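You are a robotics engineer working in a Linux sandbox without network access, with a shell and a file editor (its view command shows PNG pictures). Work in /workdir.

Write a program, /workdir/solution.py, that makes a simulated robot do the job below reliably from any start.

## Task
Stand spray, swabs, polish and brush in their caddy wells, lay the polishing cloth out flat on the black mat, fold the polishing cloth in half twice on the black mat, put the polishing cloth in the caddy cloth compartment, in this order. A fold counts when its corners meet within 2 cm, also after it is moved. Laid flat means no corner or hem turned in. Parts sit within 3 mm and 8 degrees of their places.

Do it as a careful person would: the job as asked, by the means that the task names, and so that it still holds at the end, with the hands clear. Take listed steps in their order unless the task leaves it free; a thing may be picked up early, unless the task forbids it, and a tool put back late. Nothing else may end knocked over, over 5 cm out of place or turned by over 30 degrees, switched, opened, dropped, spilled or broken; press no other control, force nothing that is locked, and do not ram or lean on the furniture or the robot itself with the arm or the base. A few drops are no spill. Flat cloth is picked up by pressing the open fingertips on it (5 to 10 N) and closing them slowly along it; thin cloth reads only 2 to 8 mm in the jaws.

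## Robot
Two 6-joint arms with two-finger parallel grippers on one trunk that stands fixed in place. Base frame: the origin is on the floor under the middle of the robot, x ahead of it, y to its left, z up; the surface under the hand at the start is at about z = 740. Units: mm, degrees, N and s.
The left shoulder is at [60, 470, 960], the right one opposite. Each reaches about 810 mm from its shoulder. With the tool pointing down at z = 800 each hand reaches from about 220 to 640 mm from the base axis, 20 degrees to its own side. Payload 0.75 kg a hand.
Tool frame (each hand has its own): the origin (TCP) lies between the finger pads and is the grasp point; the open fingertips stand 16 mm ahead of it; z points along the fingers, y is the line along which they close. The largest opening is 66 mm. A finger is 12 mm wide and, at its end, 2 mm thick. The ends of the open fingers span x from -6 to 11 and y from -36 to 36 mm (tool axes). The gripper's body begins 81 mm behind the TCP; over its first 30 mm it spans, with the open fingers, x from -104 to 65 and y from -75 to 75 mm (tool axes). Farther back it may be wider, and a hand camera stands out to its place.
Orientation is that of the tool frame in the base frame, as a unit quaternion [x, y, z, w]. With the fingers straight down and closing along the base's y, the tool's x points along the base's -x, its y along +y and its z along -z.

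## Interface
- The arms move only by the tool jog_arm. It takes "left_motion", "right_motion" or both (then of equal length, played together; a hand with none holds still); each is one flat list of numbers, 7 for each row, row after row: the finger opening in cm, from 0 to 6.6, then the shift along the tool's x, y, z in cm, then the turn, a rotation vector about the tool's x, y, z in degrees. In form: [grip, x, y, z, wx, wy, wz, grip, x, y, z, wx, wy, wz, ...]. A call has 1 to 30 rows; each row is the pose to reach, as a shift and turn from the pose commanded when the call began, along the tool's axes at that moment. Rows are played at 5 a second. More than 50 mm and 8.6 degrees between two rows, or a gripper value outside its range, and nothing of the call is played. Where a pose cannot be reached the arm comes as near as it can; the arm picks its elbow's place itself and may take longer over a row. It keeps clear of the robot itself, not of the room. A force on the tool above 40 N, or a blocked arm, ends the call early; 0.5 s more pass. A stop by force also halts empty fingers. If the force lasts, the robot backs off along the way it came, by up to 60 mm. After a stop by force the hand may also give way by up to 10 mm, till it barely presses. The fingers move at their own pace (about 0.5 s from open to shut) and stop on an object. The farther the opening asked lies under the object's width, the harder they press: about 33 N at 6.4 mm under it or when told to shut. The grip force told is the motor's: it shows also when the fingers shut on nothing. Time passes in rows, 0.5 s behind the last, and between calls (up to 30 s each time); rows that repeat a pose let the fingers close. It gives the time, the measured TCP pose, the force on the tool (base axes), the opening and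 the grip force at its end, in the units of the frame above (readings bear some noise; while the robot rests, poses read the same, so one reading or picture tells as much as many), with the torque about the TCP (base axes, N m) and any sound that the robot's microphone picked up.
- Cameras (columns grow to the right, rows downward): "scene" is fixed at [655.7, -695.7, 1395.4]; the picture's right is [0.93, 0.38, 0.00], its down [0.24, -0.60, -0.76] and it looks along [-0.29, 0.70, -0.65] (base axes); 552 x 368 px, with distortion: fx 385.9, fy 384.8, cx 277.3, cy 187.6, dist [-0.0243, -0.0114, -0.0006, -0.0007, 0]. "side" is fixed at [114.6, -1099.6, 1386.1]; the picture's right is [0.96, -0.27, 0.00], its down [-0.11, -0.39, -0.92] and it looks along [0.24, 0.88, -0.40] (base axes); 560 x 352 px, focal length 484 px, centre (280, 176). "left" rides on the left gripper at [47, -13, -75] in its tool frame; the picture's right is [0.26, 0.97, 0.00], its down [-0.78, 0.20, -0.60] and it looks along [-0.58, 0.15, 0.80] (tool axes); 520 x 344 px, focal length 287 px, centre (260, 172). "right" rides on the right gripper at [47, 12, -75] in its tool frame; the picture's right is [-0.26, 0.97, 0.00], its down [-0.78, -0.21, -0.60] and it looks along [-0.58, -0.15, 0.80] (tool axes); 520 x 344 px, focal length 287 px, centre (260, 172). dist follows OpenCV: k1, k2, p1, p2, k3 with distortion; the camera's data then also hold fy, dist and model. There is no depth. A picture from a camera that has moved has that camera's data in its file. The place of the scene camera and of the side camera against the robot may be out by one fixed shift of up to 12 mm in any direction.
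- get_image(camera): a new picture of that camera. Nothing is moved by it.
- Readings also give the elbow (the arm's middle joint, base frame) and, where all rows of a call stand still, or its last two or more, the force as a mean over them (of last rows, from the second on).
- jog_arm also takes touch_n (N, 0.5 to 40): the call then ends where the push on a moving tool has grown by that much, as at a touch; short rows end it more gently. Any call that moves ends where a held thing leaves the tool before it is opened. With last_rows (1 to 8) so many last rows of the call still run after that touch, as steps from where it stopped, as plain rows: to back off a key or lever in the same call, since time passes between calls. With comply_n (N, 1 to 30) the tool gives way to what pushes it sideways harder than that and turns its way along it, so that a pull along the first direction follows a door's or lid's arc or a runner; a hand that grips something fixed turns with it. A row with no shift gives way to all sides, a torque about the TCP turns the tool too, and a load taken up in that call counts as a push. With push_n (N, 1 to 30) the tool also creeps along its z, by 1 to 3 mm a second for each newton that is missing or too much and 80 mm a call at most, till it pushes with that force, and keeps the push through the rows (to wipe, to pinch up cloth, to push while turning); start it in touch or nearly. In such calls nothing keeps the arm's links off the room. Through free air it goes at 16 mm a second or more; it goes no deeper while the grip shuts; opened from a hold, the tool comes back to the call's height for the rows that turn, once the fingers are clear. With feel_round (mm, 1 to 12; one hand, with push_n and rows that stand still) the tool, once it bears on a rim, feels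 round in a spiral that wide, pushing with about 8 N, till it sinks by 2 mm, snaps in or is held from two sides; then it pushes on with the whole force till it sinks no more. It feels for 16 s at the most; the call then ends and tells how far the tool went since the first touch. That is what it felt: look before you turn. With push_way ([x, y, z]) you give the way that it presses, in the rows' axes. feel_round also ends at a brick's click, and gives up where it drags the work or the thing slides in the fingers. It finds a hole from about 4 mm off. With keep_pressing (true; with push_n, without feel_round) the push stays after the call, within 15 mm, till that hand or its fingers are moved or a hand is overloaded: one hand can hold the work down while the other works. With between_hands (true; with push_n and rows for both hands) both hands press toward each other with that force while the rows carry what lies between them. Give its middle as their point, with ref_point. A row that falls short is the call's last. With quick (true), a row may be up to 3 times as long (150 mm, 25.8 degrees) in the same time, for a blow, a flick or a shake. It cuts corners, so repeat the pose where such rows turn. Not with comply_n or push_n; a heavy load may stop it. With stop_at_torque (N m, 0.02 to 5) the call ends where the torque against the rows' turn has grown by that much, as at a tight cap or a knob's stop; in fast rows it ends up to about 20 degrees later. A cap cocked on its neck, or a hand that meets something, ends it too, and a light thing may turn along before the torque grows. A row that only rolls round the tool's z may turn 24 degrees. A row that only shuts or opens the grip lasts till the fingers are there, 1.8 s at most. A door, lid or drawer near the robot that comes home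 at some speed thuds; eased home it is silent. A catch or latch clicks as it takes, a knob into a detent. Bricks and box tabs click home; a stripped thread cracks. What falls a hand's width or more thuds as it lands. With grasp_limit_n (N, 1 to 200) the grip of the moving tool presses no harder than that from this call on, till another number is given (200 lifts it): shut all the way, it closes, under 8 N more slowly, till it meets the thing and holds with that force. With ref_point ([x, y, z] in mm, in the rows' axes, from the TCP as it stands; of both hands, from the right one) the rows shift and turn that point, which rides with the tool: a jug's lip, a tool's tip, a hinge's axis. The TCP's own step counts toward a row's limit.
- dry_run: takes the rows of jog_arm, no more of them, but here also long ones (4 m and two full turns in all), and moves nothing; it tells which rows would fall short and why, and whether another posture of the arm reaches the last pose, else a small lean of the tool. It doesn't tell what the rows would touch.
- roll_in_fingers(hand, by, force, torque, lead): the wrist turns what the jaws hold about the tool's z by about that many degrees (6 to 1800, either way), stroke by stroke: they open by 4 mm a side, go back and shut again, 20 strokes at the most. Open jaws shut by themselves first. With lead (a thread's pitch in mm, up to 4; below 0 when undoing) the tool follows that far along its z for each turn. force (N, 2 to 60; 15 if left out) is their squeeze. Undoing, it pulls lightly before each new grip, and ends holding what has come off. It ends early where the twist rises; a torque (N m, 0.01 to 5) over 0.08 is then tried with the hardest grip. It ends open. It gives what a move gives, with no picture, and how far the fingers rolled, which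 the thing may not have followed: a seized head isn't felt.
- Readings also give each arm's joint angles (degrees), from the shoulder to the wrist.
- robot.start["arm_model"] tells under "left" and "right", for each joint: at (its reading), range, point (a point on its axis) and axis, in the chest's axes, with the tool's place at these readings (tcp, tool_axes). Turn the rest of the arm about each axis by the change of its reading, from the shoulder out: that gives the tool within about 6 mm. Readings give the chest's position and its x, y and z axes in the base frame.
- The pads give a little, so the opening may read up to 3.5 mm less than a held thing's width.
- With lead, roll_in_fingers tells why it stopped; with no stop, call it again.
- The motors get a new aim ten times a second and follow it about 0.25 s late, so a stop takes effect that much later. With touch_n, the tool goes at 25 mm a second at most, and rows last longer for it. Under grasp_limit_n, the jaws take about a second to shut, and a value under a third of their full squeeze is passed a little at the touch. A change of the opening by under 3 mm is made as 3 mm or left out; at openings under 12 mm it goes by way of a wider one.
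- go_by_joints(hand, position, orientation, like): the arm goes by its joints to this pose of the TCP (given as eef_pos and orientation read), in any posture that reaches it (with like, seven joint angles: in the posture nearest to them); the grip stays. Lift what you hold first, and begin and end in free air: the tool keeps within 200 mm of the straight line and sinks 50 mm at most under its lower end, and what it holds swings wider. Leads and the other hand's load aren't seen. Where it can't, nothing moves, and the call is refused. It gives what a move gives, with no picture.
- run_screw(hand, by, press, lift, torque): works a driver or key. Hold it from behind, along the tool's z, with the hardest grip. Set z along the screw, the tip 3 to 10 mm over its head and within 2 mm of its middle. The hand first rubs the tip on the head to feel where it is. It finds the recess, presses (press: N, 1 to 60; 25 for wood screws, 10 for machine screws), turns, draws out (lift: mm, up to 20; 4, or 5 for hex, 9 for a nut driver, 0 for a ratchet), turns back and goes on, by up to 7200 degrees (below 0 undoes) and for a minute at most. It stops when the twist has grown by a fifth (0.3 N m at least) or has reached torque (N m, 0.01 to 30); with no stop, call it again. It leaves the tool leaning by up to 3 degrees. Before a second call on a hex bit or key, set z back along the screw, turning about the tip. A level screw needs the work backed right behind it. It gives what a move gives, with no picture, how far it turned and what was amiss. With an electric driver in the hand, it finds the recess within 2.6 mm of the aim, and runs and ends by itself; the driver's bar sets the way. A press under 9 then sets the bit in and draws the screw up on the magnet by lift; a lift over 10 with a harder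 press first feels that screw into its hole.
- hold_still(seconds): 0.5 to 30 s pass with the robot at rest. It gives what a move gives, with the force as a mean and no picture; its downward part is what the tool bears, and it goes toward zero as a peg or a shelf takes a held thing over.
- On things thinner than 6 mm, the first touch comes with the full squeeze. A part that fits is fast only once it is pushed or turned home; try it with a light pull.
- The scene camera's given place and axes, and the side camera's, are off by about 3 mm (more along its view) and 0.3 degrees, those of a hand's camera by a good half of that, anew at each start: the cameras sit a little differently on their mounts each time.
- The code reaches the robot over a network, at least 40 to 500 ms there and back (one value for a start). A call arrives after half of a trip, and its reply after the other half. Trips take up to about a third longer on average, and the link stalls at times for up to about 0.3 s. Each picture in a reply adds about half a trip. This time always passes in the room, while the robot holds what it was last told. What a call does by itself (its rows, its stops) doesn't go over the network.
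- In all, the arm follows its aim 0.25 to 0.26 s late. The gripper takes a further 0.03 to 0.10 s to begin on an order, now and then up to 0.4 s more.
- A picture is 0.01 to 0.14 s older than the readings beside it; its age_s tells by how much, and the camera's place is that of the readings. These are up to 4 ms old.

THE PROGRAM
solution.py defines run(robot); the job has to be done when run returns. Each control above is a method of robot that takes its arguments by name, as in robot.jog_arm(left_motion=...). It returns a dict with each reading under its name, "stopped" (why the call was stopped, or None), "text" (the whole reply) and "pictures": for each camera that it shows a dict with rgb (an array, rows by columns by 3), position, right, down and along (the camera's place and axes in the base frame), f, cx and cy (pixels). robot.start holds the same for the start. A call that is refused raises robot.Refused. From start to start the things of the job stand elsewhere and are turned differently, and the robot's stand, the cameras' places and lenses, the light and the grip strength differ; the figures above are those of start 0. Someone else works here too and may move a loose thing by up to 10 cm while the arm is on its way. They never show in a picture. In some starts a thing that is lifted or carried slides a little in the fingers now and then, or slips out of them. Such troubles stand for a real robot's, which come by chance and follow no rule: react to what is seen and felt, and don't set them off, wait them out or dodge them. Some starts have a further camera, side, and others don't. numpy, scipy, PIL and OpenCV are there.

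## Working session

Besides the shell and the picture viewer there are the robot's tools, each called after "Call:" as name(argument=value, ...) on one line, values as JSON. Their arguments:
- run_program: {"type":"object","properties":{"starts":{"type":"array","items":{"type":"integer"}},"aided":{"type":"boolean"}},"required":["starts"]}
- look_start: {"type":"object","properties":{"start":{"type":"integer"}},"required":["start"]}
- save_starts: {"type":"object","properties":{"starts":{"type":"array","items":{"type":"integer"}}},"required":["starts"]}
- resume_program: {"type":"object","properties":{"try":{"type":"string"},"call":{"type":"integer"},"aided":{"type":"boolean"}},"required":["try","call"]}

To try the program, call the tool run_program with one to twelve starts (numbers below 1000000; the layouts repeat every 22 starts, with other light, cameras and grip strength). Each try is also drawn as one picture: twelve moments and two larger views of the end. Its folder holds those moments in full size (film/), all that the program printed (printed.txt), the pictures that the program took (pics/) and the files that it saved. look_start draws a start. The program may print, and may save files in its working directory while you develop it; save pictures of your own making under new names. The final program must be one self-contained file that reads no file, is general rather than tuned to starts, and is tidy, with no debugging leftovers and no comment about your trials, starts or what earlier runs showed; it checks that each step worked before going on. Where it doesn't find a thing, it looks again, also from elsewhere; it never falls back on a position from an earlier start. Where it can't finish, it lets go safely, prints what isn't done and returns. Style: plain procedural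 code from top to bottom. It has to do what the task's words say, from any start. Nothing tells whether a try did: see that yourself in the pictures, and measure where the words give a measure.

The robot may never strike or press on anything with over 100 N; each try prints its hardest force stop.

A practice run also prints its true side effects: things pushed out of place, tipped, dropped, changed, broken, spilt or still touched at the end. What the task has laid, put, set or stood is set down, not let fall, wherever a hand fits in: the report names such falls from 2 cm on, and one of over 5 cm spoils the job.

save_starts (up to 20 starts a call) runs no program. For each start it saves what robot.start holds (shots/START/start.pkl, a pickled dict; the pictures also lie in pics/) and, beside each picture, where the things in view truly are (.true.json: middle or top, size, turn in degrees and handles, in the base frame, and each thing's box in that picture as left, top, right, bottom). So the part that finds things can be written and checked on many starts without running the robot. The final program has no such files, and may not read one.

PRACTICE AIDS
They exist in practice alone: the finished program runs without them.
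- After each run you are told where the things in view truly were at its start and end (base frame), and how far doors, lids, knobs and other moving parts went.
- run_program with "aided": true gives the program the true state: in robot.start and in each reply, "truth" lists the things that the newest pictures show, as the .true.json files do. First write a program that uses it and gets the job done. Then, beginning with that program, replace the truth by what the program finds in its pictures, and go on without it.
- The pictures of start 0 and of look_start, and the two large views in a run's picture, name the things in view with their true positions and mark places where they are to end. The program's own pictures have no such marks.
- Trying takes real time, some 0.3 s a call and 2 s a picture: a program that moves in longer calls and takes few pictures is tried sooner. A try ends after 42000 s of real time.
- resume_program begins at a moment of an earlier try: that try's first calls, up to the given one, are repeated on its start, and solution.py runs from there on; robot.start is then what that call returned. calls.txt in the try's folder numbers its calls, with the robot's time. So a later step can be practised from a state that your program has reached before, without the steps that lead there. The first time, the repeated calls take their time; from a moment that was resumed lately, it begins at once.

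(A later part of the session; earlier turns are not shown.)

```bash
cd /workdir && cat src/a_core.py
```

```text
"""Stands four bottles in their caddy wells, then spreads, folds and stows the polishing cloth.

Lengths are in mm and angles in radians unless a name says otherwise. Poses are true poses in the
base frame: the arms' joint offsets are estimated from the edges of the mat and the caddy.
"""
from itertools import permutations, product, takewhile
from types import SimpleNamespace

import cv2
import numpy as np
from scipy.ndimage import gaussian_filter1d, map_coordinates, maximum_filter1d
from scipy.spatial.transform import Rotation

HANDS = ("left", "right")
UP = np.array([0.0, 0.0, 1.0])
TABLE = 740.0
OPEN = 66.0
TIP = 16.0
SHOULDER = {"left": np.array([60.0, 470.0, 960.0]), "right": np.array([60.0, -470.0, 960.0])}
UPPER_ARM = np.array([59.55, 0.0, 300.0])
FOREARM = 300.0
WRIST_TO_TCP = 200.0
REACH = 588.0
TRUNK_FRONT, TRUNK_SIDE, TRUNK_TOP = 226.0, 300.0, 1045.0
HAND_CAMERA = {"left": (np.array([47.0, -13.0, -75.0]), np.array([-0.577, 0.154, 0.802])),
               "right": (np.array([47.0, 13.0, -75.0]), np.array([-0.577, -0.154, 0.802]))}

MAT_HALF = np.array([235.0, 198.0])
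CADDY_HALF = np.array([102.0, 142.0])
CADDY_TOP = TABLE + 26.0
CADDY_FLOOR = TABLE + 4.0
COMPARTMENT = np.array([0.0, -40.0])
# x, y and radius of each well in the caddy's frame
WELLS = {"spray": (73.5, 99.4, 16.35), "swabs": (23.5, 99.4, 13.45),
         "polish": (-24.3, 99.4, 12.5), "brush": (-69.15, 99.4, 9.5)}

# Layout of the estimated state: per hand six joint offsets and the camera's turn and shift,
# the scene camera's turn and shift, and x, y and yaw of the mat and of the caddy.
SLOT = {"left": slice(0, 12), "right": slice(12, 24), "scene": slice(24, 30),
        "mat": slice(30, 33), "caddy": slice(33, 36)}
HAND_SIGMA = np.r_[[0.017] * 3, [0.045] * 3, [0.003] * 3, [1.5] * 3]
STATE_SIGMA = np.r_[HAND_SIGMA, HAND_SIGMA, [0.006] * 3, [7.0] * 3, [15.0, 15.0, 0.04] * 2]
JOINT_PLAY = 0.002

S = SimpleNamespace()


class Unfinished(Exception):
    """A step could not be done."""


# ---------------------------------------------------------------- geometry

def rot(vector):
    return Rotation.from_rotvec(vector).as_matrix()


def rotvec(matrix):
    return Rotation.from_matrix(matrix).as_rotvec()


def rz(a):
    return np.array([[np.cos(a), -np.sin(a), 0], [np.sin(a), np.cos(a), 0], [0, 0, 1]])


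def ry(a):
    return np.array([[np.cos(a), 0, np.sin(a)], [0, 1, 0], [-np.sin(a), 0, np.cos(a)]])


def norm(v):
    return np.linalg.norm(v, axis=-1)


def unit(v):
    return v / (norm(v)[..., None] + 1e-9)


def heading(v):
    return np.arctan2(v[1], v[0])


def direction(a):
    return np.array([np.cos(a), np.sin(a)])


def wrap(a):
    return (a + np.pi) % (2 * np.pi) - np.pi


def ramp(value, low, high):
    return np.clip((value - low) / (high - low), 0, 1)


def at(xy, z):
    xy = np.asarray(xy, float)[..., :2]
    return np.concatenate([xy, np.broadcast_to(z, xy.shape[:-1])[..., None]], -1)


def from_frame(frame, xy):
    return np.asarray(xy, float) @ rz(frame[2])[:2, :2].T + frame[:2]


def to_frame(frame, xy):
    return (np.asarray(xy, float)[..., :2] - frame[:2]) @ rz(frame[2])[:2, :2]


def frame(body):
    return S.x[SLOT[body]]


def tool_axes(yaw, lean=0.0):
    """Fingers down, leaning towards the heading yaw and closing level, across that heading."""
    return rz(yaw) @ ry(np.pi - lean)


def outward(hand, point):
    """The heading from the hand's shoulder to a point."""
    return heading(point[:2] - SHOULDER[hand][:2])


def tipped(axes, way, angle):
    """Tips the fingers towards the heading way."""
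    return rot(angle * np.array([np.sin(way), -np.cos(way), 0])) @ axes


def leaning(hand, point, yaw, lean):
    """Fingers closing across the heading yaw, then leaning away from the shoulder."""
    return tipped(tool_axes(yaw), outward(hand, point), lean)


def forward(hand, q):
    upper = rz(q[0]) @ ry(q[1])
    lower = upper @ ry(q[2])
    axes = lower @ rz(q[3]) @ ry(q[4]) @ rz(q[5])
    return SHOULDER[hand] + upper @ UPPER_ARM + FOREARM * lower[:, 2] + WRIST_TO_TCP * axes[:, 2], axes


def inverse(hand, p, axes):
    wrist = p - WRIST_TO_TCP * axes[:, 2] - SHOULDER[hand]
    a, b, d = norm(UPPER_ARM), FOREARM, norm(wrist)
    slope = np.arctan2(norm(wrist[:2]), wrist[2])
    upper = slope - np.arccos(np.clip((a * a + d * d - b * b) / (2 * a * d), -1, 1))
    lower = slope + np.arccos(np.clip((b * b + d * d - a * a) / (2 * b * d), -1, 1))
    shoulder = upper - np.arctan2(UPPER_ARM[0], UPPER_ARM[2])
    rest = (rz(heading(wrist)) @ ry(lower)).T @ axes
    roll = wrap(2 * heading(rest[:, 2])) / 2
    rest = rz(-roll) @ rest
    return np.array([heading(wrist), shoulder, lower - shoulder, roll,
                     np.arctan2(rest[0, 2], rest[2, 2]), np.arctan2(rest[1, 0], rest[1, 1])])


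def reachable(hand, p, axes):
    """The pose lies well inside the arm's range and away from the stretched wrist."""
    if not 190 < norm(p - WRIST_TO_TCP * axes[:, 2] - SHOULDER[hand]) < REACH:
        return False
    q = np.degrees(inverse(hand, p, axes))
    p, axes = as_read(hand, p, axes)
    x, y, z = p - WRIST_TO_TCP * axes[:, 2]
    at_trunk = x < TRUNK_FRONT and abs(y) < TRUNK_SIDE and z < TRUNK_TOP
    return not at_trunk and q[1] < 66 and 10 < q[4] < 118 and abs(q[3]) < 70 and abs(q[5]) < 160


def offset_pose(hand, q, offsets, p, axes):
    """Carries a pose that rides on the hand along with a change of the joint angles q."""
    (p0, axes0), (p1, axes1) = forward(hand, q), forward(hand, q + offsets)
    turn = axes1 @ axes0.T
    return p1 + turn @ (p - p0), turn @ axes


# ---------------------------------------------------------------- moving the arms

def joints(hand):
    q = np.radians(S.reading[hand + "_joint angles"])[[0, 1, 3, 4, 5, 6]]
    return q * [-1, 1, 1, -1, 1, -1] if hand == "left" else q


def pose(hand):
    """Where the tool truly is."""
    axes = Rotation.from_quat(S.reading[hand + "_orientation"]).as_matrix()
    return offset_pose(hand, joints(hand), S.x[SLOT[hand]][:6], np.array(S.reading[hand + "_eef_pos"]), axes)


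def as_read(hand, p, axes):
    return offset_pose(hand, inverse(hand, p, axes), -S.x[SLOT[hand]][:6], p, axes)


def aim(hand):
    """The true pose that the present command stands for."""
    p, axes = S.command[hand]
    return offset_pose(hand, inverse(hand, p, axes), S.x[SLOT[hand]][:6], p, axes)


def rebase(hand, gain=1.0, turn_gain=0.0):
    """Takes a share of the tool's lag behind its command into the following moves."""
    p, axes = S.command[hand]
    read_axes = Rotation.from_quat(S.reading[hand + "_orientation"]).as_matrix()
    S.command[hand] = (p + gain * (np.array(S.reading[hand + "_eef_pos"]) - p),
                       rot(turn_gain * rotvec(read_axes @ axes.T)) @ axes)


def grip_width(hand):
    return S.reading[hand + "_grip_width"]


def play(rows, **options):
    """Plays rows of (position, axes, opening) for each hand; returns why it stopped, or None."""
    for first in range(0, max(map(len, rows.values())), 30):
        motions, last = {}, {}
        for hand, poses in rows.items():
            p0, axes0 = S.command[hand]
            motion = []
            for p, axes, opening in poses[first:first + 30]:
                p, axes = as_read(hand, p, axes)
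                motion += [opening / 10, *(axes0.T @ (p - p0) / 10), *np.degrees(rotvec(axes0.T @ axes))]
                last[hand] = (p, axes), opening
            motions[hand + "_motion"] = [float(v) for v in motion]
        S.reading = S.robot.jog_arm(**motions, **options)
        for hand in rows:
            S.command[hand], S.opening[hand] = last[hand]
            if S.reading["stopped"]:
                rebase(hand, 1.0, 1.0)
        if S.reading["stopped"]:
            return S.reading["stopped"]
    return None


def move(paths, speed=200.0, openings=None, **options):
    """Moves one or both hands in step along straight lines through lists of (position, axes)."""
    rows = {hand: [] for hand in paths}
    now = {hand: aim(hand) for hand in paths}
    for goals in zip(*paths.values()):
        goals = dict(zip(paths, goals))
        turns = {hand: rotvec(goals[hand][1] @ now[hand][1].T) for hand in paths}
        count = max(max(norm(goals[hand][0] - now[hand][0]) / (speed / 5), norm(turns[hand]) / 0.125)
                    for hand in paths)
        for hand, (p, axes) in now.items():
            opening = float((openings or {}).get(hand, S.opening[hand]))
            for s in np.linspace(0, 1, int(count) + 2)[1:]:
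                rows[hand].append((p + s * (goals[hand][0] - p), rot(s * turns[hand]) @ axes, opening))
        now = goals
    return play(rows, **options)


def go(hand, p, axes=None, speed=200.0, opening=None, **options):
    axes = aim(hand)[1] if axes is None else axes
    openings = None if opening is None else {hand: opening}
    return move({hand: [(np.asarray(p, float), axes)]}, speed, openings, **options)


def settle(goals, tolerance=1.5, tries=4):
    """Works off the joints' friction until each hand is at its (position, axes)."""
    for _ in range(tries):
        if all(norm(pose(hand)[0] - goal[0]) < tolerance for hand, goal in goals.items()):
            break
        for hand in goals:
            rebase(hand, 0.85, 0.5)
        move({hand: [goal] for hand, goal in goals.items()})


def set_grip(hand, opening, rows=3, **options):
    play({hand: [(*aim(hand), opening)] * rows}, **options)


def travel(hand, p, axes, clear, speed=200.0, opening=None):
    """Goes to a pose by way of the height clear."""
    p0, axes0 = aim(hand)
    path = [(at(p0, clear), axes0)] if p0[2] < clear - 5 else []
    path += [(at(p, clear), axes)] if p[2] < clear - 5 else []
    stopped = move({hand: path + [(p, axes)]}, speed, None if opening is None else {hand: opening})
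    if not stopped:
        rebase(hand, 0.4, 0.3)
    return stopped


def park(*hands):
    """Takes the empty hands back to their own sides, high above the table, and opens them."""
    paths = {}
    for hand in hands:
        p, axes = aim(hand)
        side = np.sign(SHOULDER[hand][1])
        inward = at(unit(SHOULDER[hand][:2] - p[:2]), 0) * 25 * (norm(SHOULDER[hand][:2] - p[:2]) > 500)
        paths[hand] = [(at(p + inward, max(p[2], TABLE + 160)), axes),
                       (np.array([330.0, side * 340, TABLE + 290]), tool_axes(-side * 0.45))]
    move(paths, openings={hand: OPEN for hand in hands})


# ---------------------------------------------------------------- cameras

def finger_free(hand, opening, shape):
    """The pixels of a hand camera that its fingers do not cover."""
    a = np.array([263 - 1.45 * opening, 107 - 0.36 * opening])
    b = np.array([263 + 1.40 * opening, 107 + 0.35 * opening])
    shut = OPEN - opening
    fingers = [[a + [8, -8], [0, np.interp(opening, [40, 66], [104, 84])], [0, 344],
                [56 + 2.9 * shut, 344], a + [9, 30]],
               [b + [0, -9], [520, 208 - 0.27 * shut], [520, 344], [371 - 1.9 * shut, 344], b + [-19, 20]]]
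    free = np.ones(shape, np.float32)
    for outline in fingers:
        cv2.fillPoly(free, [np.round(outline).astype(np.int32)], 0)
    return free if hand == "left" else np.ascontiguousarray(free[:, ::-1])


def make_view(name, picture):
    rgb = (picture["rgb"] * S.balance[name]).astype(np.float32)
    mean = rgb.mean(2) + 10
    view = SimpleNamespace(
        name=name, raw=picture["rgb"], rgb=rgb, light=mean, colourful=(rgb.max(2) - rgb.min(2)) / mean,
        warm=(rgb[..., 0] - rgb[..., 2]) / mean, free=np.ones(mean.shape, np.float32),
        f=np.array([picture["f"], picture.get("fy", picture["f"])]),
        centre=np.array([picture["cx"], picture["cy"]]) - 0.5, dist=picture.get("dist", np.zeros(5)),
        given=(np.array(picture["position"], float), Rotation.from_matrix(
            np.array([picture["right"], picture["down"], picture["along"]]).T).as_matrix()))
    if name in HANDS:
        view.q = joints(name)
        view.free = finger_free(name, grip_width(name), mean.shape)
        if grip_width(name) > OPEN - 1:
            # the mounts vary, so pixels next to the grey fingers count only once they have shown a colour
            S.lit[name] = np.maximum(S.lit[name], view.free * (view.colourful > 0.45) * (mean > 100))
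            view.free = np.maximum(cv2.erode(view.free, np.ones((33, 11))), cv2.erode(S.lit[name], np.ones((3, 3))))
    view.p, view.axes = camera_pose(view, S.x)
    return view


def camera_pose(view, x, play_in_joints=0.0):
    own = x[SLOT[view.name]]
    p, axes = view.given
    p, axes = p + axes @ own[-3:], axes @ rot(own[-6:-3])
    return offset_pose(view.name, view.q, own[:6] + play_in_joints, p, axes) if view.name in HANDS else (p, axes)


def project(view, points, camera=None):
    p, axes = camera or (view.p, view.axes)
    local = (points - p) @ axes
    depth = np.maximum(local[..., 2], 1.0)
    x, y = local[..., 0] / depth, local[..., 1] / depth
    k1, k2, p1, p2, k3 = view.dist
    r = np.minimum(x * x + y * y, 1.5)
    radial = 1 + r * (k1 + r * (k2 + r * k3))
    return np.stack([x * radial + 2 * p1 * x * y + p2 * (r + 2 * x * x),
                     y * radial + p1 * (r + 2 * y * y) + 2 * p2 * x * y], -1) * view.f + view.centre


def sample(image, pixels, order=1):
    return map_coordinates(image, [pixels[..., 1], pixels[..., 0]], order=order, mode="constant")


def table_grid(centre, half, step):
    xs, ys = (np.arange(c - h, c + h + step / 2, step) for c, h in zip(centre, half))
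    return np.stack(np.meshgrid(xs, ys, indexing="ij"), -1)


def view_pose(hand, target, distance, yaw=None, row=0.0):
    """The steepest reachable pose whose camera sees the target from this distance.

    row turns the line of sight from the picture's middle towards its top (radians).
    """
    place, along = HAND_CAMERA[hand]
    sight = place + distance * unit(along + row * np.array([0.78, 1.3 * -along[1], 0.6]))
    yaw = outward(hand, target) if yaw is None else yaw
    for lean in np.radians(np.arange(-24, 40, 4)):
        axes = leaning(hand, target, yaw, lean)
        if reachable(hand, target - axes @ sight, axes):
            return target - axes @ sight, axes
    return None


# ---------------------------------------------------------------- mat, caddy and self-calibration

def outline(half, step):
    """Points on a rectangle's sides, with their outward normals."""
    points, normals = [], []
    for normal in np.array([[1.0, 0], [-1, 0], [0, 1], [0, -1]]):
        length = half @ np.abs(normal[::-1])
        for s in np.linspace(6 - length, length - 6, int(2 * length / step)):
            points.append(normal * half + s * normal[::-1])
            normals.append(normal)
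    return np.array(points), np.array(normals)


def landmarks(view):
    """Edge points of mat, caddy and wells: rows of x, y, normal, z and kind (0 mat, 1 caddy, 2 well)."""
    points, normals = outline(MAT_HALF + 0.3, 10)
    rows = [np.c_[points, normals, np.full(len(points), TABLE), np.zeros(len(points))]]
    points, normals = outline(CADDY_HALF - 0.4, 7)
    wall_seen = ((to_frame(frame("caddy"), view.p) - points) * normals).sum(1) > 0
    rows.append(np.c_[points, normals, np.where(wall_seen, TABLE, CADDY_TOP), np.ones(len(points))])
    normals = direction(np.arange(24) * np.pi / 12).T
    for name, (x, y, radius) in WELLS.items():
        if name not in S.filled:
            rows.append(np.c_[[x, y] + radius * normals, normals, np.full(24, CADDY_TOP), np.full(24, 2)])
    return np.vstack(rows if S.caddy_known else rows[:1])


def landmark_points(marks, x, shift=0.0):
    xy = marks[:, :2] + shift
    return at(np.where(marks[:, 5:] == 0, from_frame(x[SLOT["mat"]], xy), from_frame(x[SLOT["caddy"]], xy)),
              marks[:, 4])


def landmark_pixels(view, marks, x, camera):
    """The landmarks' pixels and their outward normals in the picture."""
    pixels = project(view, landmark_points(marks, x), camera)
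    along = project(view, landmark_points(marks, x, marks[:, [3, 2]] * [-1, 1]), camera) - pixels
    return pixels, unit(along[:, ::-1] * [-1, 1])


def strongest_step(profiles, allowed, offsets, least):
    """Sub-pixel place of the best rising step in each profile (sampled at half pixels)."""
    rise = np.where(allowed, profiles[:, 8:-4] - profiles[:, 4:-8], 0)
    offsets = offsets[6:-6]
    peak = (rise >= np.roll(rise, 1, 1)) & (rise >= np.roll(rise, -1, 1))
    score = peak * np.minimum(rise, 3 * least + 0.2 * rise) * (1 - 0.5 * (offsets / offsets[-1]) ** 2)
    best = score[:, 1:-1].argmax(1) + 1
    rows = np.arange(len(rise))
    a, b, c = rise[rows, best - 1], rise[rows, best], rise[rows, best + 1]
    found = (score[rows, best] > least) & (a > 0) & (c > 0)
    return found, offsets[best] + 0.5 * np.clip((a - c) / (2 * (a - 2 * b + c) - 1e-6), -0.5, 0.5)


def measure_landmarks(view, marks, x, camera, span):
    """Searches across each edge; returns which could be seen, which were found, and where."""
    pixels, normals = landmark_pixels(view, marks, x, camera)
    offsets = np.arange(-span - 3, span + 3.1, 0.5)
    lines = pixels[:, None] + normals[:, None] * offsets[:, None]
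    kind = marks[:, 5:]
    red, light = sample(view.rgb[..., 0], lines), sample(view.light, lines)
    profiles = np.where(kind == 0, red, np.where(kind == 1, red - sample(view.rgb[..., 2], lines), 2 * light))
    free, grey = sample(view.free, lines) > 0.99, sample(view.colourful, lines) < 0.35
    outside = np.where(kind == 2, grey[:, 12:] & (light[:, 12:] < 190), sample(view.warm, lines)[:, 10:-2] > 0.15)
    found, shift = strongest_step(profiles, free[:, :-12] & free[:, 12:] & grey[:, :-12] & outside, offsets, 15)
    return free.all(1), found, pixels + normals * shift[:, None], normals


def jacobian(function, x, steps):
    base = function(x)
    return base, np.array([(function(x + step) - base) / step.sum() for step in np.diag(steps)]).T


def robust_fit(residual, x, prior, covariance, noise, outlier, rounds=3):
    """Gauss-Newton fit with a Gaussian prior; returns the estimate and its covariance."""
    information = np.linalg.inv(covariance)
    steps = 0.01 * np.sqrt(np.diag(covariance))
    for _ in range(rounds):
        r, slope = jacobian(residual, x, steps)
        weighted = slope.T / (1 + (r / outlier) ** 2) / noise ** 2
        hessian = weighted @ slope + information
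        x = x - np.linalg.solve(hessian, weighted @ r + information @ (x - prior))
    return x, np.linalg.inv(hessian)


def coarse_turn(view, marks):
    """The turn of a hand camera that best lays the landmarks on the picture's edges."""
    pixels, normals = landmark_pixels(view, marks, S.x, None)
    near = (np.abs(pixels - view.centre) < view.centre + 60).all(1) & (marks[:, 5] < 2)
    points, normals = landmark_points(marks, S.x)[near][::2], normals[near][::2]
    pivot = forward(view.name, view.q)[0]
    steps = np.radians(np.arange(-9, 9.1, 1.0))
    turns = np.stack(np.meshgrid(steps, steps, steps), -1).reshape(-1, 3)
    pixels = project(view, (points - pivot) @ rot(turns) + pivot)
    colour = cv2.GaussianBlur(np.clip(view.warm, 0.1, 0.4) / 0.3, (0, 0), 2)
    grey = cv2.GaussianBlur((view.colourful < 0.3).astype(np.float32), (0, 0), 2)
    inner, outer = pixels - 3 * normals, pixels + 3 * normals
    fit = (sample(colour, outer, 0) - sample(colour, inner, 0)) * sample(grey, inner, 0) - 0.1
    score = (fit * sample(view.free, inner, 0) * sample(view.free, outer, 0)).sum(1) - 10 * norm(turns)
    turn = rot(turns[score.argmax()])
    return pivot + turn @ (view.p - pivot), turn @ view.axes


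def calibrate(view):
    """Refines the state and the view's pose from the edges in it; notes which share of them fits."""
    marks = landmarks(view)
    size = len(S.x)
    prior = np.r_[S.x, np.zeros(6)]
    covariance = np.diag(np.r_[np.zeros(size), np.full(6, JOINT_PLAY ** 2)])
    covariance[:size, :size] = S.covariance
    camera, spans = (view.p, view.axes), (7, 4, 2.5)
    if view.name not in S.calibrated:
        camera, spans = coarse_turn(view, marks) if view.name in HANDS else camera, (12, 7, 4, 2.5)
    x = prior
    for span in spans:
        seen, found, pixels, normals = measure_landmarks(view, marks, x, camera, span)

        def residual(v):
            predicted = project(view, landmark_points(marks[found], v), camera_pose(view, v, v[size:]))
            return ((predicted - pixels[found]) * normals[found]).sum(1)

        if span == 12:
            x, _ = robust_fit(residual, x, prior, covariance, 4.0, 100.0, 2)
        x, fitted = robust_fit(residual, x, prior, covariance, span / 3, span / 5)
        camera = camera_pose(view, x, x[size:])
    good = found.copy()
    good[found] = np.abs(residual(x)) < 1.0
    view.hits = [int((good & (marks[:, 5] == kind)).sum()) for kind in range(3)]
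    view.expected = [int((seen & (marks[:, 5] == kind)).sum()) for kind in range(3)]
    view.surprise = (x - prior) @ np.linalg.solve(covariance, x - prior)
    view.fits = good.sum() >= max(15, 0.3 * seen.sum()) and view.surprise < 60
    if not view.fits and sum(view.expected) > 20: dbg("cal", view.name, view.hits, view.expected, view.surprise, view.fits)
    if view.fits:
        S.x, S.covariance = x[:size], fitted[:size, :size]
        view.p, view.axes = camera
        S.calibrated.add(view.name)
        if not S.caddy_known:
            balance_white(view)
    return view


def balance_white(view):
    """Takes the mat's grey as the camera's neutral colour."""
    pixels = project(view, at(from_frame(frame("mat"), table_grid((0, 0), MAT_HALF - 15, 10)), TABLE))
    pixels = pixels[(sample(view.free, pixels) > 0.99) & (sample(view.colourful, pixels) < 0.35)]
    if len(pixels) > 50:
        grey = np.array([np.median(sample(view.rgb[..., k], pixels)) for k in range(3)])
        S.balance[view.name] = S.balance[view.name] * grey.mean() / grey


def snap(name):
    return make_view(name, S.robot.get_image(camera=name)["pictures"][name])


def look(name):
    return calibrate(snap(name))


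def search_body(views, body):
    """Finds the mat or the caddy as a grey rectangle in coloured surroundings; returns pose and score."""
    step = 4.0
    grid = table_grid((500, 50), (480, 640), step)
    half, z = (MAT_HALF, TABLE) if body == "mat" else (CADDY_HALF, CADDY_TOP - 10)
    total = sum(sample(view.free * np.clip((view.colourful - 0.3) / 0.1, -1, 1), project(view, at(grid, z)))
                for view in views)
    colour = np.clip(total, -1, 1).astype(np.float32)
    offsets = table_grid((0, 0), [step * int(norm(half) / step + 8)] * 2, step)
    best = (-np.inf, None)
    for yaw in np.radians(np.arange(-30, 31, 2)):
        beyond = (np.abs(to_frame(np.array([0, 0, yaw]), offsets)) - half).max(-1)
        kernel = 1.0 * ((beyond > 0) & (beyond < 16)) - 1.0 * ((beyond < 0) & (beyond > -16)) - 0.05 * (beyond < 0)
        score = cv2.filter2D(colour, -1, (kernel / np.abs(kernel).sum()).astype(np.float32),
                             borderType=cv2.BORDER_CONSTANT)
        i, j = np.unravel_index(score.argmax(), score.shape)
        if score[i, j] > best[0]:
            best = (score[i, j], np.r_[grid[i, j], yaw])
    return best[1], best[0]


def loosen(body, place, yaw):
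    """Widens the uncertainty of a body that may have moved."""
    S.covariance[SLOT[body], SLOT[body]] += np.diag(np.array([place, place, yaw]) ** 2)


def snap_at(hand, target, distance, yaw=None, row=0.0):
    """Takes a hand's camera to where it sees the target, or a place nearer to its shoulder."""
    inward = at(unit(SHOULDER[hand][:2] - target[:2]), 0)
    for shift in (0, 40, -40, 80, -80, 120, 160, 200, 260):
        goal = view_pose(hand, target + shift * inward, distance, yaw, row)
        if goal:
            travel(hand, *goal, clear=TABLE + 170)
            break
    return snap(hand)


def find_mat():
    """Finds the mat, and calibrates the cameras on its corners."""
    views = [snap("scene")]
    for _ in range(2):
        S.x[SLOT["mat"]] = search_body(views, "mat")[0]
        if calibrate(views[0]).fits:
            break
        views = [snap("scene")] + [snap_at(hand, at((450, SHOULDER[hand][1] / 5), TABLE), 420) for hand in HANDS]
        park(*HANDS)
    for hand in HANDS:
        side = np.sign(SHOULDER[hand][1])
        for xy, distance, turn in (((-170, 150), 330, 0.0), ((130, 150), 400, 0.5), ((-170, 150), 260, -0.7)):
            target = at(from_frame(frame("mat"), np.multiply(xy, [1, side])), TABLE)
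            calibrate(snap_at(hand, target, distance, outward(hand, target) + side * turn))
        park(hand)
        if hand not in S.calibrated:
            raise Unfinished("the black mat was not found")


def find_caddy():
    """Finds the caddy beside the mat from three places above it."""
    S.caddy_known = False
    for distance in (380, 440):
        views = [snap_at("left", at(from_frame(frame("mat"), xy), TABLE), distance, row=row)
                 for xy, row in (((-60, 260), 0.1), ((60, 350), 0.25), ((-40, 430), 0.1))]
        S.x[SLOT["caddy"]], score = search_body(views, "caddy")
        S.covariance[SLOT["caddy"]] = S.covariance[:, SLOT["caddy"]] = 0
        loosen("caddy", 8, 0.04)
        S.caddy_known = True
        dbg("caddy", frame("caddy"), score, truth("disc") and truth("disc")["centre"])
        if sum(calibrate(view).hits[1] for view in views) > 50:
            return
        S.caddy_known = False
    raise Unfinished("the caddy was not found")


def begin(robot):
    S.robot, S.reading = robot, robot.start
    S.x, S.covariance = np.zeros(len(STATE_SIGMA)), np.diag(STATE_SIGMA ** 2)
    S.command = {hand: pose(hand) for hand in HANDS}
    S.opening = {hand: OPEN for hand in HANDS}
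    S.balance = {name: np.ones(3) for name in (*HANDS, "scene")}
    S.lit = dict.fromkeys(HANDS, 0)
    S.calibrated, S.filled, S.bottles, S.caddy_known = set(), set(), {}, False
```

```bash
cd /workdir && cat src/c_hands.py
```

```text
# ---------------------------------------------------------------- handling cloth
# A grip is the place of the fingertips on the table with the tool's yaw and lean: (xy, yaw, lean).

# balls that enclose a hand: middle in the tool's frame, and radius
HAND_BALLS = np.array([(-80, 0, -112, 30), (0, -40, -95, 34), (0, 40, -95, 34), (45, 0, -85, 20),
                       (0, 0, -150, 45), (0, 0, -200, 45), (0, 0, -40, 26)], float)
PLATFORM_FRONT, PLATFORM_TOP = 173.0, 848.0
SIGN = {"left": 1, "right": -1}
# height of the fingertips when they close on a ridge, and by how much they lift it at first
RIDGE, LIFT = 15.0, 12.0


def hand_gap(first, second):
    a, b = (p + HAND_BALLS[:, :3] @ axes.T for p, axes in (first, second))
    return (norm(a[:, None] - b) - HAND_BALLS[:, 3] - HAND_BALLS[:, 3:]).min()


def room_between(goals):
    """The free room between the hands at their (position, axes), both truly and as the robot reads them."""
    return min(hand_gap(*goals.values()), hand_gap(*(as_read(hand, *goal) for hand, goal in goals.items())))


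def tip_pose(grip, height=0.0):
    """The tool pose whose lowest fingertip edge is this high over the grip's place."""
    xy, yaw, lean = grip
    axes = tool_axes(yaw, lean)
    return at(xy, TABLE + height) - TIP * axes[:, 2] - np.interp(lean, [-0.15, 0.15], [-6, 9]) * axes[:, 0], axes


def fingertips(hand):
    p, axes = pose(hand)
    return p + TIP * axes[:, 2]


def clear_of_room(p, axes, lowest=CADDY_TOP):
    """The hand's body keeps off the robot's platform and the caddy, and elsewhere well above lowest."""
    middles, radii = p + HAND_BALLS[:-1, :3] @ axes.T, HAND_BALLS[:-1, 3:]
    over_caddy = (np.abs(to_frame(frame("caddy"), middles)) < CADDY_HALF + radii).all(1)
    x, _, z = (middles - radii).T
    return (z > np.where(x < PLATFORM_FRONT, PLATFORM_TOP, np.where(over_caddy, CADDY_TOP, lowest) + 12)).all()


def grip_options(hand, xy, yaws, turn=0.0, end=None):
    """The grips at a place that the hand reaches and can then turn on its way to end, each with a cost."""
    now, later, options = outward(hand, xy), outward(hand, xy if end is None else end), []
    for yaw in now + wrap(np.asarray(yaws) - now):
        twist = max(abs(yaw - now), abs(yaw + turn - later))
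        for lean in np.radians(np.arange(-28, 41, 4)) if twist < 2.6 else []:
            poses = [tip_pose((xy, yaw, lean), height) for height in (0, 50)]
            if all(reachable(hand, *goal) for goal in poses) and clear_of_room(*poses[0]):
                options.append((abs(lean) + lean ** 2 + 0.05 * twist ** 2, (xy, yaw, lean)))
    return sorted(options, key=lambda option: option[0])


def best_grips(options, room=17.0, heights=()):
    """The cheapest grips of one or two hands that leave this room between them, also at these heights, or None."""
    for choice in sorted(product(*options.values()), key=lambda choice: sum(cost for cost, _ in choice)):
        grips = {hand: grip for hand, (_, grip) in zip(options, choice)}
        poses = ({hand: air_pose(hand, grip, height) if height else tip_pose(grip) for hand, grip in grips.items()}
                 for height in (0, *heights))
        if len(grips) == 1 or all(room_between(goals) > room for goals in poses):
            return grips
    return None


def air_pose(hand, grip, height, way=None, roll=0.0):
    """Holds the fingertips over a grip's place, tipped towards the heading way by roll, or as reach demands."""
    p, axes = tip_pose(grip, height)
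    tip, out = p + TIP * axes[:, 2], outward(hand, p)
    way = out if way is None else way
    limits = -0.6, max(0.6, roll + 0.1)
    tips = (tipped(tipped(axes, way, np.clip(angle, *limits)), out, abs(angle - np.clip(angle, *limits)))
            for angle in sorted(np.arange(-1.48, 1.5, 0.04), key=lambda angle: abs(angle - roll)))
    poses = ((tip - TIP * option[:, 2], option) for option in tips)
    return next((goal for goal in poses if reachable(hand, *goal) and (height > 60 or clear_of_room(*goal, TABLE))), (p, axes))


def shifted(grips, shift):
    return {hand: (xy + shift, yaw, lean) for hand, (xy, yaw, lean) in grips.items()}


def between(first, last, share):
    """Grips part of the way from first to last; the line between two hands turns rather than shortens."""
    middles = [np.mean([grip[0] for grip in grips.values()], 0) for grips in (first, last)]
    grips = {}
    for hand in first:
        a, b = first[hand][0] - middles[0], last[hand][0] - middles[1]
        arm = direction(heading(a) + share * wrap(heading(b) - heading(a))) * (norm(a) + share * (norm(b) - norm(a)))
        grips[hand] = (middles[0] + share * (middles[1] - middles[0]) + arm,
                       *(u + share * (v - u) for u, v in zip(first[hand][1:], last[hand][1:])))
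    return grips


def nudge(shifts, speed):
    """Moves each hand by its shift."""
    move({hand: [(aim(hand)[0] + shift, aim(hand)[1])] for hand, shift in shifts.items()}, speed)


def lower(goals, slope=UP):
    """Takes the hands down a slope to their (position, axes) while working off the sideways error."""
    drop = max(pose(hand)[0][2] - goal[0][2] for hand, goal in goals.items())
    for height in np.linspace(drop, 0, int(max(drop, 0) / 7) + 2)[1:]:
        for hand in goals:
            rebase(hand, 0.7, 0.4)
        move({hand: [(p + height * slope, axes)] for hand, (p, axes) in goals.items()}, 45 * norm(slope))


def press(hand, force):
    """Presses the fingertips down; they stay pressed until the hand is moved."""
    play({hand: [(*aim(hand), S.opening[hand])] * 10}, push_n=force,
         push_way=[float(v) for v in -S.command[hand][1][2]])


def work_fingers(hands, opening, force, anchor=np.zeros(3)):
    """Slowly takes the pressing fingertips to an opening; the finger on the side of anchor stays where it is."""
    for _ in range(3):
        count = int(max(abs(grip_width(hand) - opening) for hand in hands) / 4.5) + 2
        rows = {hand: [(aim(hand)[0] + anchor * (grip_width(hand) - width) / 2, aim(hand)[1], width)
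                       for width in [*np.linspace(grip_width(hand), opening, count)[1:], opening]] for hand in hands}
        if not play(rows, **({"push_n": force} if force else {})):
            break


def hover(cloth, grips, opening, radius):
    """Brings the fingertips over their places, after a look at the outline within a radius of each.

    Returns the poses just above the cloth, or None if it is no longer there.
    """
    move({hand: [air_pose(hand, grip, 170), air_pose(hand, grip, 115)] for hand, grip in grips.items()},
         openings={hand: opening for hand in grips})
    shifts = {hand: sight_shift(look(hand), cloth, grip[0], radius) for hand, grip in grips.items()}
    dbg("shifts", shifts)
    if any(shift is None for shift in shifts.values()):
        return None
    goals = {hand: tip_pose((xy + shifts[hand], yaw, lean), 6) for hand, (xy, yaw, lean) in grips.items()}
    move({hand: [(p + 35 * UP, axes)] for hand, (p, axes) in goals.items()})
    return goals


def touch_down(goals, force):
    lower(goals)
    for hand in goals if force else []:
        press(hand, force)
    dbg("pressed", {hand: (pose(hand)[0] - goals[hand][0], S.opening[hand] and snap(hand) and "") for hand in goals})


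def rise(goals, height, speed=40.0):
    """Lifts pressing hands off the table, to this height above their (position, axes)."""
    nudge({hand: height * UP for hand in goals}, speed)
    for hand in goals:
        rebase(hand, 0.8, 0.3)
    move({hand: [(p + height * UP, axes)] for hand, (p, axes) in goals.items()}, speed)


def put_back(goals, opening):
    """Sets down what the fingers have caught, and spreads it out again."""
    lower(goals)
    work_fingers(goals, 16.0, 0)
    for hand in goals:
        press(hand, 6.0)
    work_fingers(goals, opening, 6.0)
    rise(goals, 28)


def pinch(cloth, grips, opening, radius, force=7.0, thickest=5.0, anchor=np.zeros(3)):
    """Presses the open fingertips on the cloth and closes them along it; tells whether every hand holds it."""
    def holds(most):
        return all(0.7 < grip_width(hand) < most for hand in grips)

    goals = hover(cloth, grips, opening, radius)
    if not goals:
        return False
    touch_down(goals, force)
    work_fingers(grips, 0.0, force, anchor)
    goals = {hand: (p + anchor * opening / 2, axes) for hand, (p, axes) in goals.items()}
    if max(map(grip_width, grips)) > thickest:
        dbg("thick", [grip_width(hand) for hand in grips])
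        play({hand: [(*aim(hand), 0.0)] * 10 for hand in grips})
    dbg("shut", [grip_width(hand) for hand in grips])
    if holds(thickest + 1):
        rise(goals, 28)
    if holds(thickest):
        return True
    dbg("TRY put back", [grip_width(hand) for hand in grips], mism())
    put_back(goals, opening + 10)
    return False


def plan_ridge(first, last):
    """The left hand's pose over its grip first that lets the right hand come nearest, and that one's grips up to last."""
    (spine, left_yaw, _), (hem, yaw, _) = first, last
    way = at(unit(hem - spine), 0)
    tip = at(spine, TABLE + 28) + 3 * way
    leaned = [rot(roll * way) @ tipped(tool_axes(left_yaw), heading(way), angle)
              for roll, angle in product((0, 0.15, -0.15, 0.3), np.arange(0.8, 0.2, -0.04))]
    raised = [(tip - TIP * axes[:, 2], axes) for axes in leaned]
    raised = [goal for goal in raised if reachable("left", *goal) and clear_of_room(*goal, TABLE)]

    def beside(lefts, xy):
        return next(((left, grip) for (_, grip), left in product(grip_options("right", xy, [yaw]), lefts)
                     if room_between({"left": left, "right": tip_pose(grip, RIDGE + LIFT)}) > 22), None)

    for xy in np.linspace(spine + 40 * way[:2], hem, 16):
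        if choice := beside(raised, xy):
            return choice[0], [found[1] for xy in np.linspace(xy, hem, 4)[:-1] if (found := beside(choice[:1], xy))] + [last]
    return tip_pose(first, 28), [last]


def cloth_beyond(hand, out):
    """How far the cloth reaches beyond the pressing fingertips in the direction out."""
    axes = pose(hand)[1]
    tip = fingertips(hand) + (9 if axes[2, 0] < 0 else -6) * axes[:, 0]
    lines = tip + np.arange(-18, 19, 6)[:, None, None] * axes[:, 1] + np.arange(0, 14, 0.5)[:, None] * out
    return 0.5 * np.median((cloth_layers([snap(hand)], lines, tip[2] - 1)[0] > 0.35).sum(1))


def pinch_spine(goal, out):
    """The left hand pinches a fold just inside its edge; farther in or out it would get the top layer alone.

    Returns how far from the goal it has taken hold, or None.
    """
    p, axes = goal
    for attempt in range(6):
        left = {"left": (p, axes)}
        go("left", p + 22 * UP, axes, 80, 35.0)
        touch_down(left, 6.0)
        excess = cloth_beyond("left", out) - 5.25
        dbg("TRY beyond", excess + 5.25)
        if abs(excess) > 2 + 0.4 * attempt and attempt < 3:
            rise(left, 14)
        else:
            work_fingers(left, 0.0, 6.0)
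            dbg("shut", grip_width("left"), snap("left") and "", snap("right") and "", mism())
            if 2.15 < grip_width("left") < 6:
                rise(left, 22)
                return p - goal[0]
            put_back(left, 41.0)
        p = p + np.clip(excess, -4, 4) * out
    return None


def slide_on_ridge(grip):
    """Takes the right hand to a grip, its fingers open only so far that they still keep the ridge upright."""
    goals = {"right": tip_pose(grip, RIDGE)}
    work_fingers(goals, 23.0, 0)
    go("right", *tip_pose(grip, RIDGE + 4), 35)
    lower(goals)
    settle(goals)


def walk_ridge(stations, way):
    """The right hand closes on a ridge at each of these grips in turn; tells whether it ends up holding two layers.

    Where the ridge's end is bunched up, it takes hold a little farther back against the direction way.
    """
    p, axes = tip_pose(stations[0], RIDGE + LIFT + 2)
    go("right", p - 26 * axes[:, 2], axes, 80, 40.0)
    go("right", p, axes, 60)
    for index, grip in enumerate(stations):
        right = {"right": tip_pose(grip, RIDGE)}
        if index:
            slide_on_ridge(grip)
        else:
            lower(right)
            settle(right)
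        dbg("air", pose("right")[0] - right["right"][0], snap("right") and "")
        work_fingers(right, 3.0, 0)
        dbg("step", grip_width("right"), snap("right") and "", mism())
        if index < 2:
            rise(right, LIFT / (index + 1))
    xy, yaw, lean = stations[-1]
    for back in (0, 0, 10, 20):
        if back:
            slide_on_ridge((xy - back * way[:2], yaw, lean))
        else:
            work_fingers(["right"], 14.0, 0)
        work_fingers(["right"], 0.0, 0)
        dbg("step", grip_width("right"), snap("right") and "", mism())
        if grip_width("right") < 5:
            break
    return 2.7 < grip_width("right") < 7.5


def pinch_both_layers(cloth, grips):
    """The left hand lifts a spine into a ridge, and the right hand carries this on, pinch by pinch, to the open edge.

    So both layers bend at the same place. Returns None if both hands hold, else the kind of failure.
    """
    goals = hover(cloth, grips, 35.0, 170)
    if not goals:
        return "miss"
    seen = {hand: shifted(grips, (goals[hand][0] - tip_pose(grips[hand])[0])[:2])[hand] for hand in HANDS}
    way = at(unit(seen["right"][0] - seen["left"][0]), 0)
    raised, stations = plan_ridge(*seen.values())
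    aside = aim("right")[0] + 25 * way + 10 * UP, aim("right")[1]
    go("right", *aside)
    shift = pinch_spine(goals["left"], -way)
    if shift is None:
        return "miss"
    raised = raised[0] + shift, raised[1]
    go("left", *raised, 40)
    settle({"left": raised}, 2.5, 2)
    dbg("TRY tip", int(np.degrees(np.arccos(-raised[1][2, 2]))), [int(norm(xy - seen["left"][0])) for xy, _, _ in stations], mism())
    if walk_ridge(stations, way):
        return None
    work_fingers(["right"], 40.0, 0)
    move({"right": [(aim("right")[0] + 36 * UP + 8 * way, aim("right")[1]), aside]}, 60)
    put_back({"left": goals["left"]}, 50.0)
    return "slip"


def stroke(cloth, grips, shifts):
    """Presses the shut fingertips on the cloth and draws it along by each hand's shift; tells whether it was there."""
    goals = hover(cloth, grips, 0.0, 80)
    if goals:
        touch_down(goals, 4.0)
        nudge(shifts, 30)
        rise({hand: (p + shifts[hand], axes) for hand, (p, axes) in goals.items()}, 28, 20)
    return bool(goals)


def stretch(cloth, places, inset, distance):
    """Presses the shut fingertips inside a left and a right place of the outline, and draws each out by distance.

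    They ease off before they rise, or the cloth would be left askew. Tells whether the hands reach the places.
    """
    out, options = at(unit(places[0] - places[1]), 0), {}
    for hand, place in zip(HANDS, places):
        xy, end = (place + (share * distance - inset) * SIGN[hand] * out[:2] for share in (0, 0.8))
        options[hand] = [(cost, (xy, *grip[1:])) for cost, grip in grip_options(hand, end, [outward(hand, xy)])[:2]]
    grips = best_grips(options)
    if goals := grips and hover(cloth, grips, 0.0, 60):
        touch_down(goals, 8.0)
        nudge({hand: distance * SIGN[hand] * out for hand in HANDS}, 12)
        S.reading = S.robot.hold_still(seconds=2)
        dbg("ironed", mism())
        nudge({hand: -11 * SIGN[hand] * out for hand in HANDS}, 20)
        rise({hand: (p + (distance - 11) * SIGN[hand] * out, axes) for hand, (p, axes) in goals.items()}, 28, 20)
    return bool(grips)


def carry(stations, way, speed):
    """Takes the holding hands through stations of (grips, height, roll towards the heading way)."""
    move({hand: [air_pose(hand, grips[hand], height, way, roll) for grips, height, roll in stations]
          for hand in stations[0][0]}, speed)
    for hand in stations[0][0]:
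        rebase(hand, 0.5, 0.3)


def lay(ends, way, path):
    """Brings the hands back to their ends against the heading way; the path holds their distances, heights and rolls."""
    def in_reach(distance, height):
        return all(reachable(hand, *air_pose(hand, grip, height, way))
                   for hand, grip in shifted(ends, distance * direction(way)).items())

    for distance, height, roll in path:
        distance = next((nearer for nearer in range(distance, distance - 60, -10) if in_reach(nearer, height)), distance)
        carry([(shifted(ends, distance * direction(way)), height, roll)], way, 80)
        if distance == 0: dbg("lay", [grip_width(hand) for hand in ends], mism(way))


def drag_lay(grips, ends, way, path):
    """Lifts pinched cloth till it hangs at the start of a path, and lays it out behind the hands along that path."""
    reach, top, _ = path[0]
    above = shifted(ends, min(reach, 210) * direction(way))
    carry([(grips, top / 2, 0), (grips, top, 0)], way, 90)
    carry([(between(grips, above, share), top, 0) for share in (0.25, 0.5, 0.75, 1)], way, 90)
    lay(ends, way, path[:1])
    S.reading = S.robot.hold_still(seconds=1)
    dbg("hang", [grip_width(hand) for hand in grips], mism(way))
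    lay(ends, way, path[1:])


def let_go(ends, way, height=7.0, roll=0.35):
    """Lowers the pinched cloth, opens the fingers and draws them back."""
    lower({hand: air_pose(hand, grip, height, way, roll) for hand, grip in ends.items()})
    work_fingers(ends, 24.0, 0)
    backs = shifted(ends, -30 * np.tan(roll) * direction(way))
    move({hand: [air_pose(hand, grip, height + 42, way, roll)] for hand, grip in backs.items()}, 60)


def smooth_out(ends, inward):
    """Sets a pinched hem down and spreads it out.

    The fingertips land moving towards the heading inward, so that the hem stays behind instead of turning under.
    """
    sweep = 14 * at(direction(inward), 0)
    goals = {hand: tip_pose(grip, 5.0) for hand, grip in shifted(ends, sweep[:2]).items()}
    lower(goals, UP - sweep / 22)
    work_fingers(ends, 16.0, 0)
    for hand in ends:
        press(hand, 6.0)
    dbg("down", mism())
    work_fingers(ends, 56.0, 6.0)
    rise(goals, 50, 80)
```

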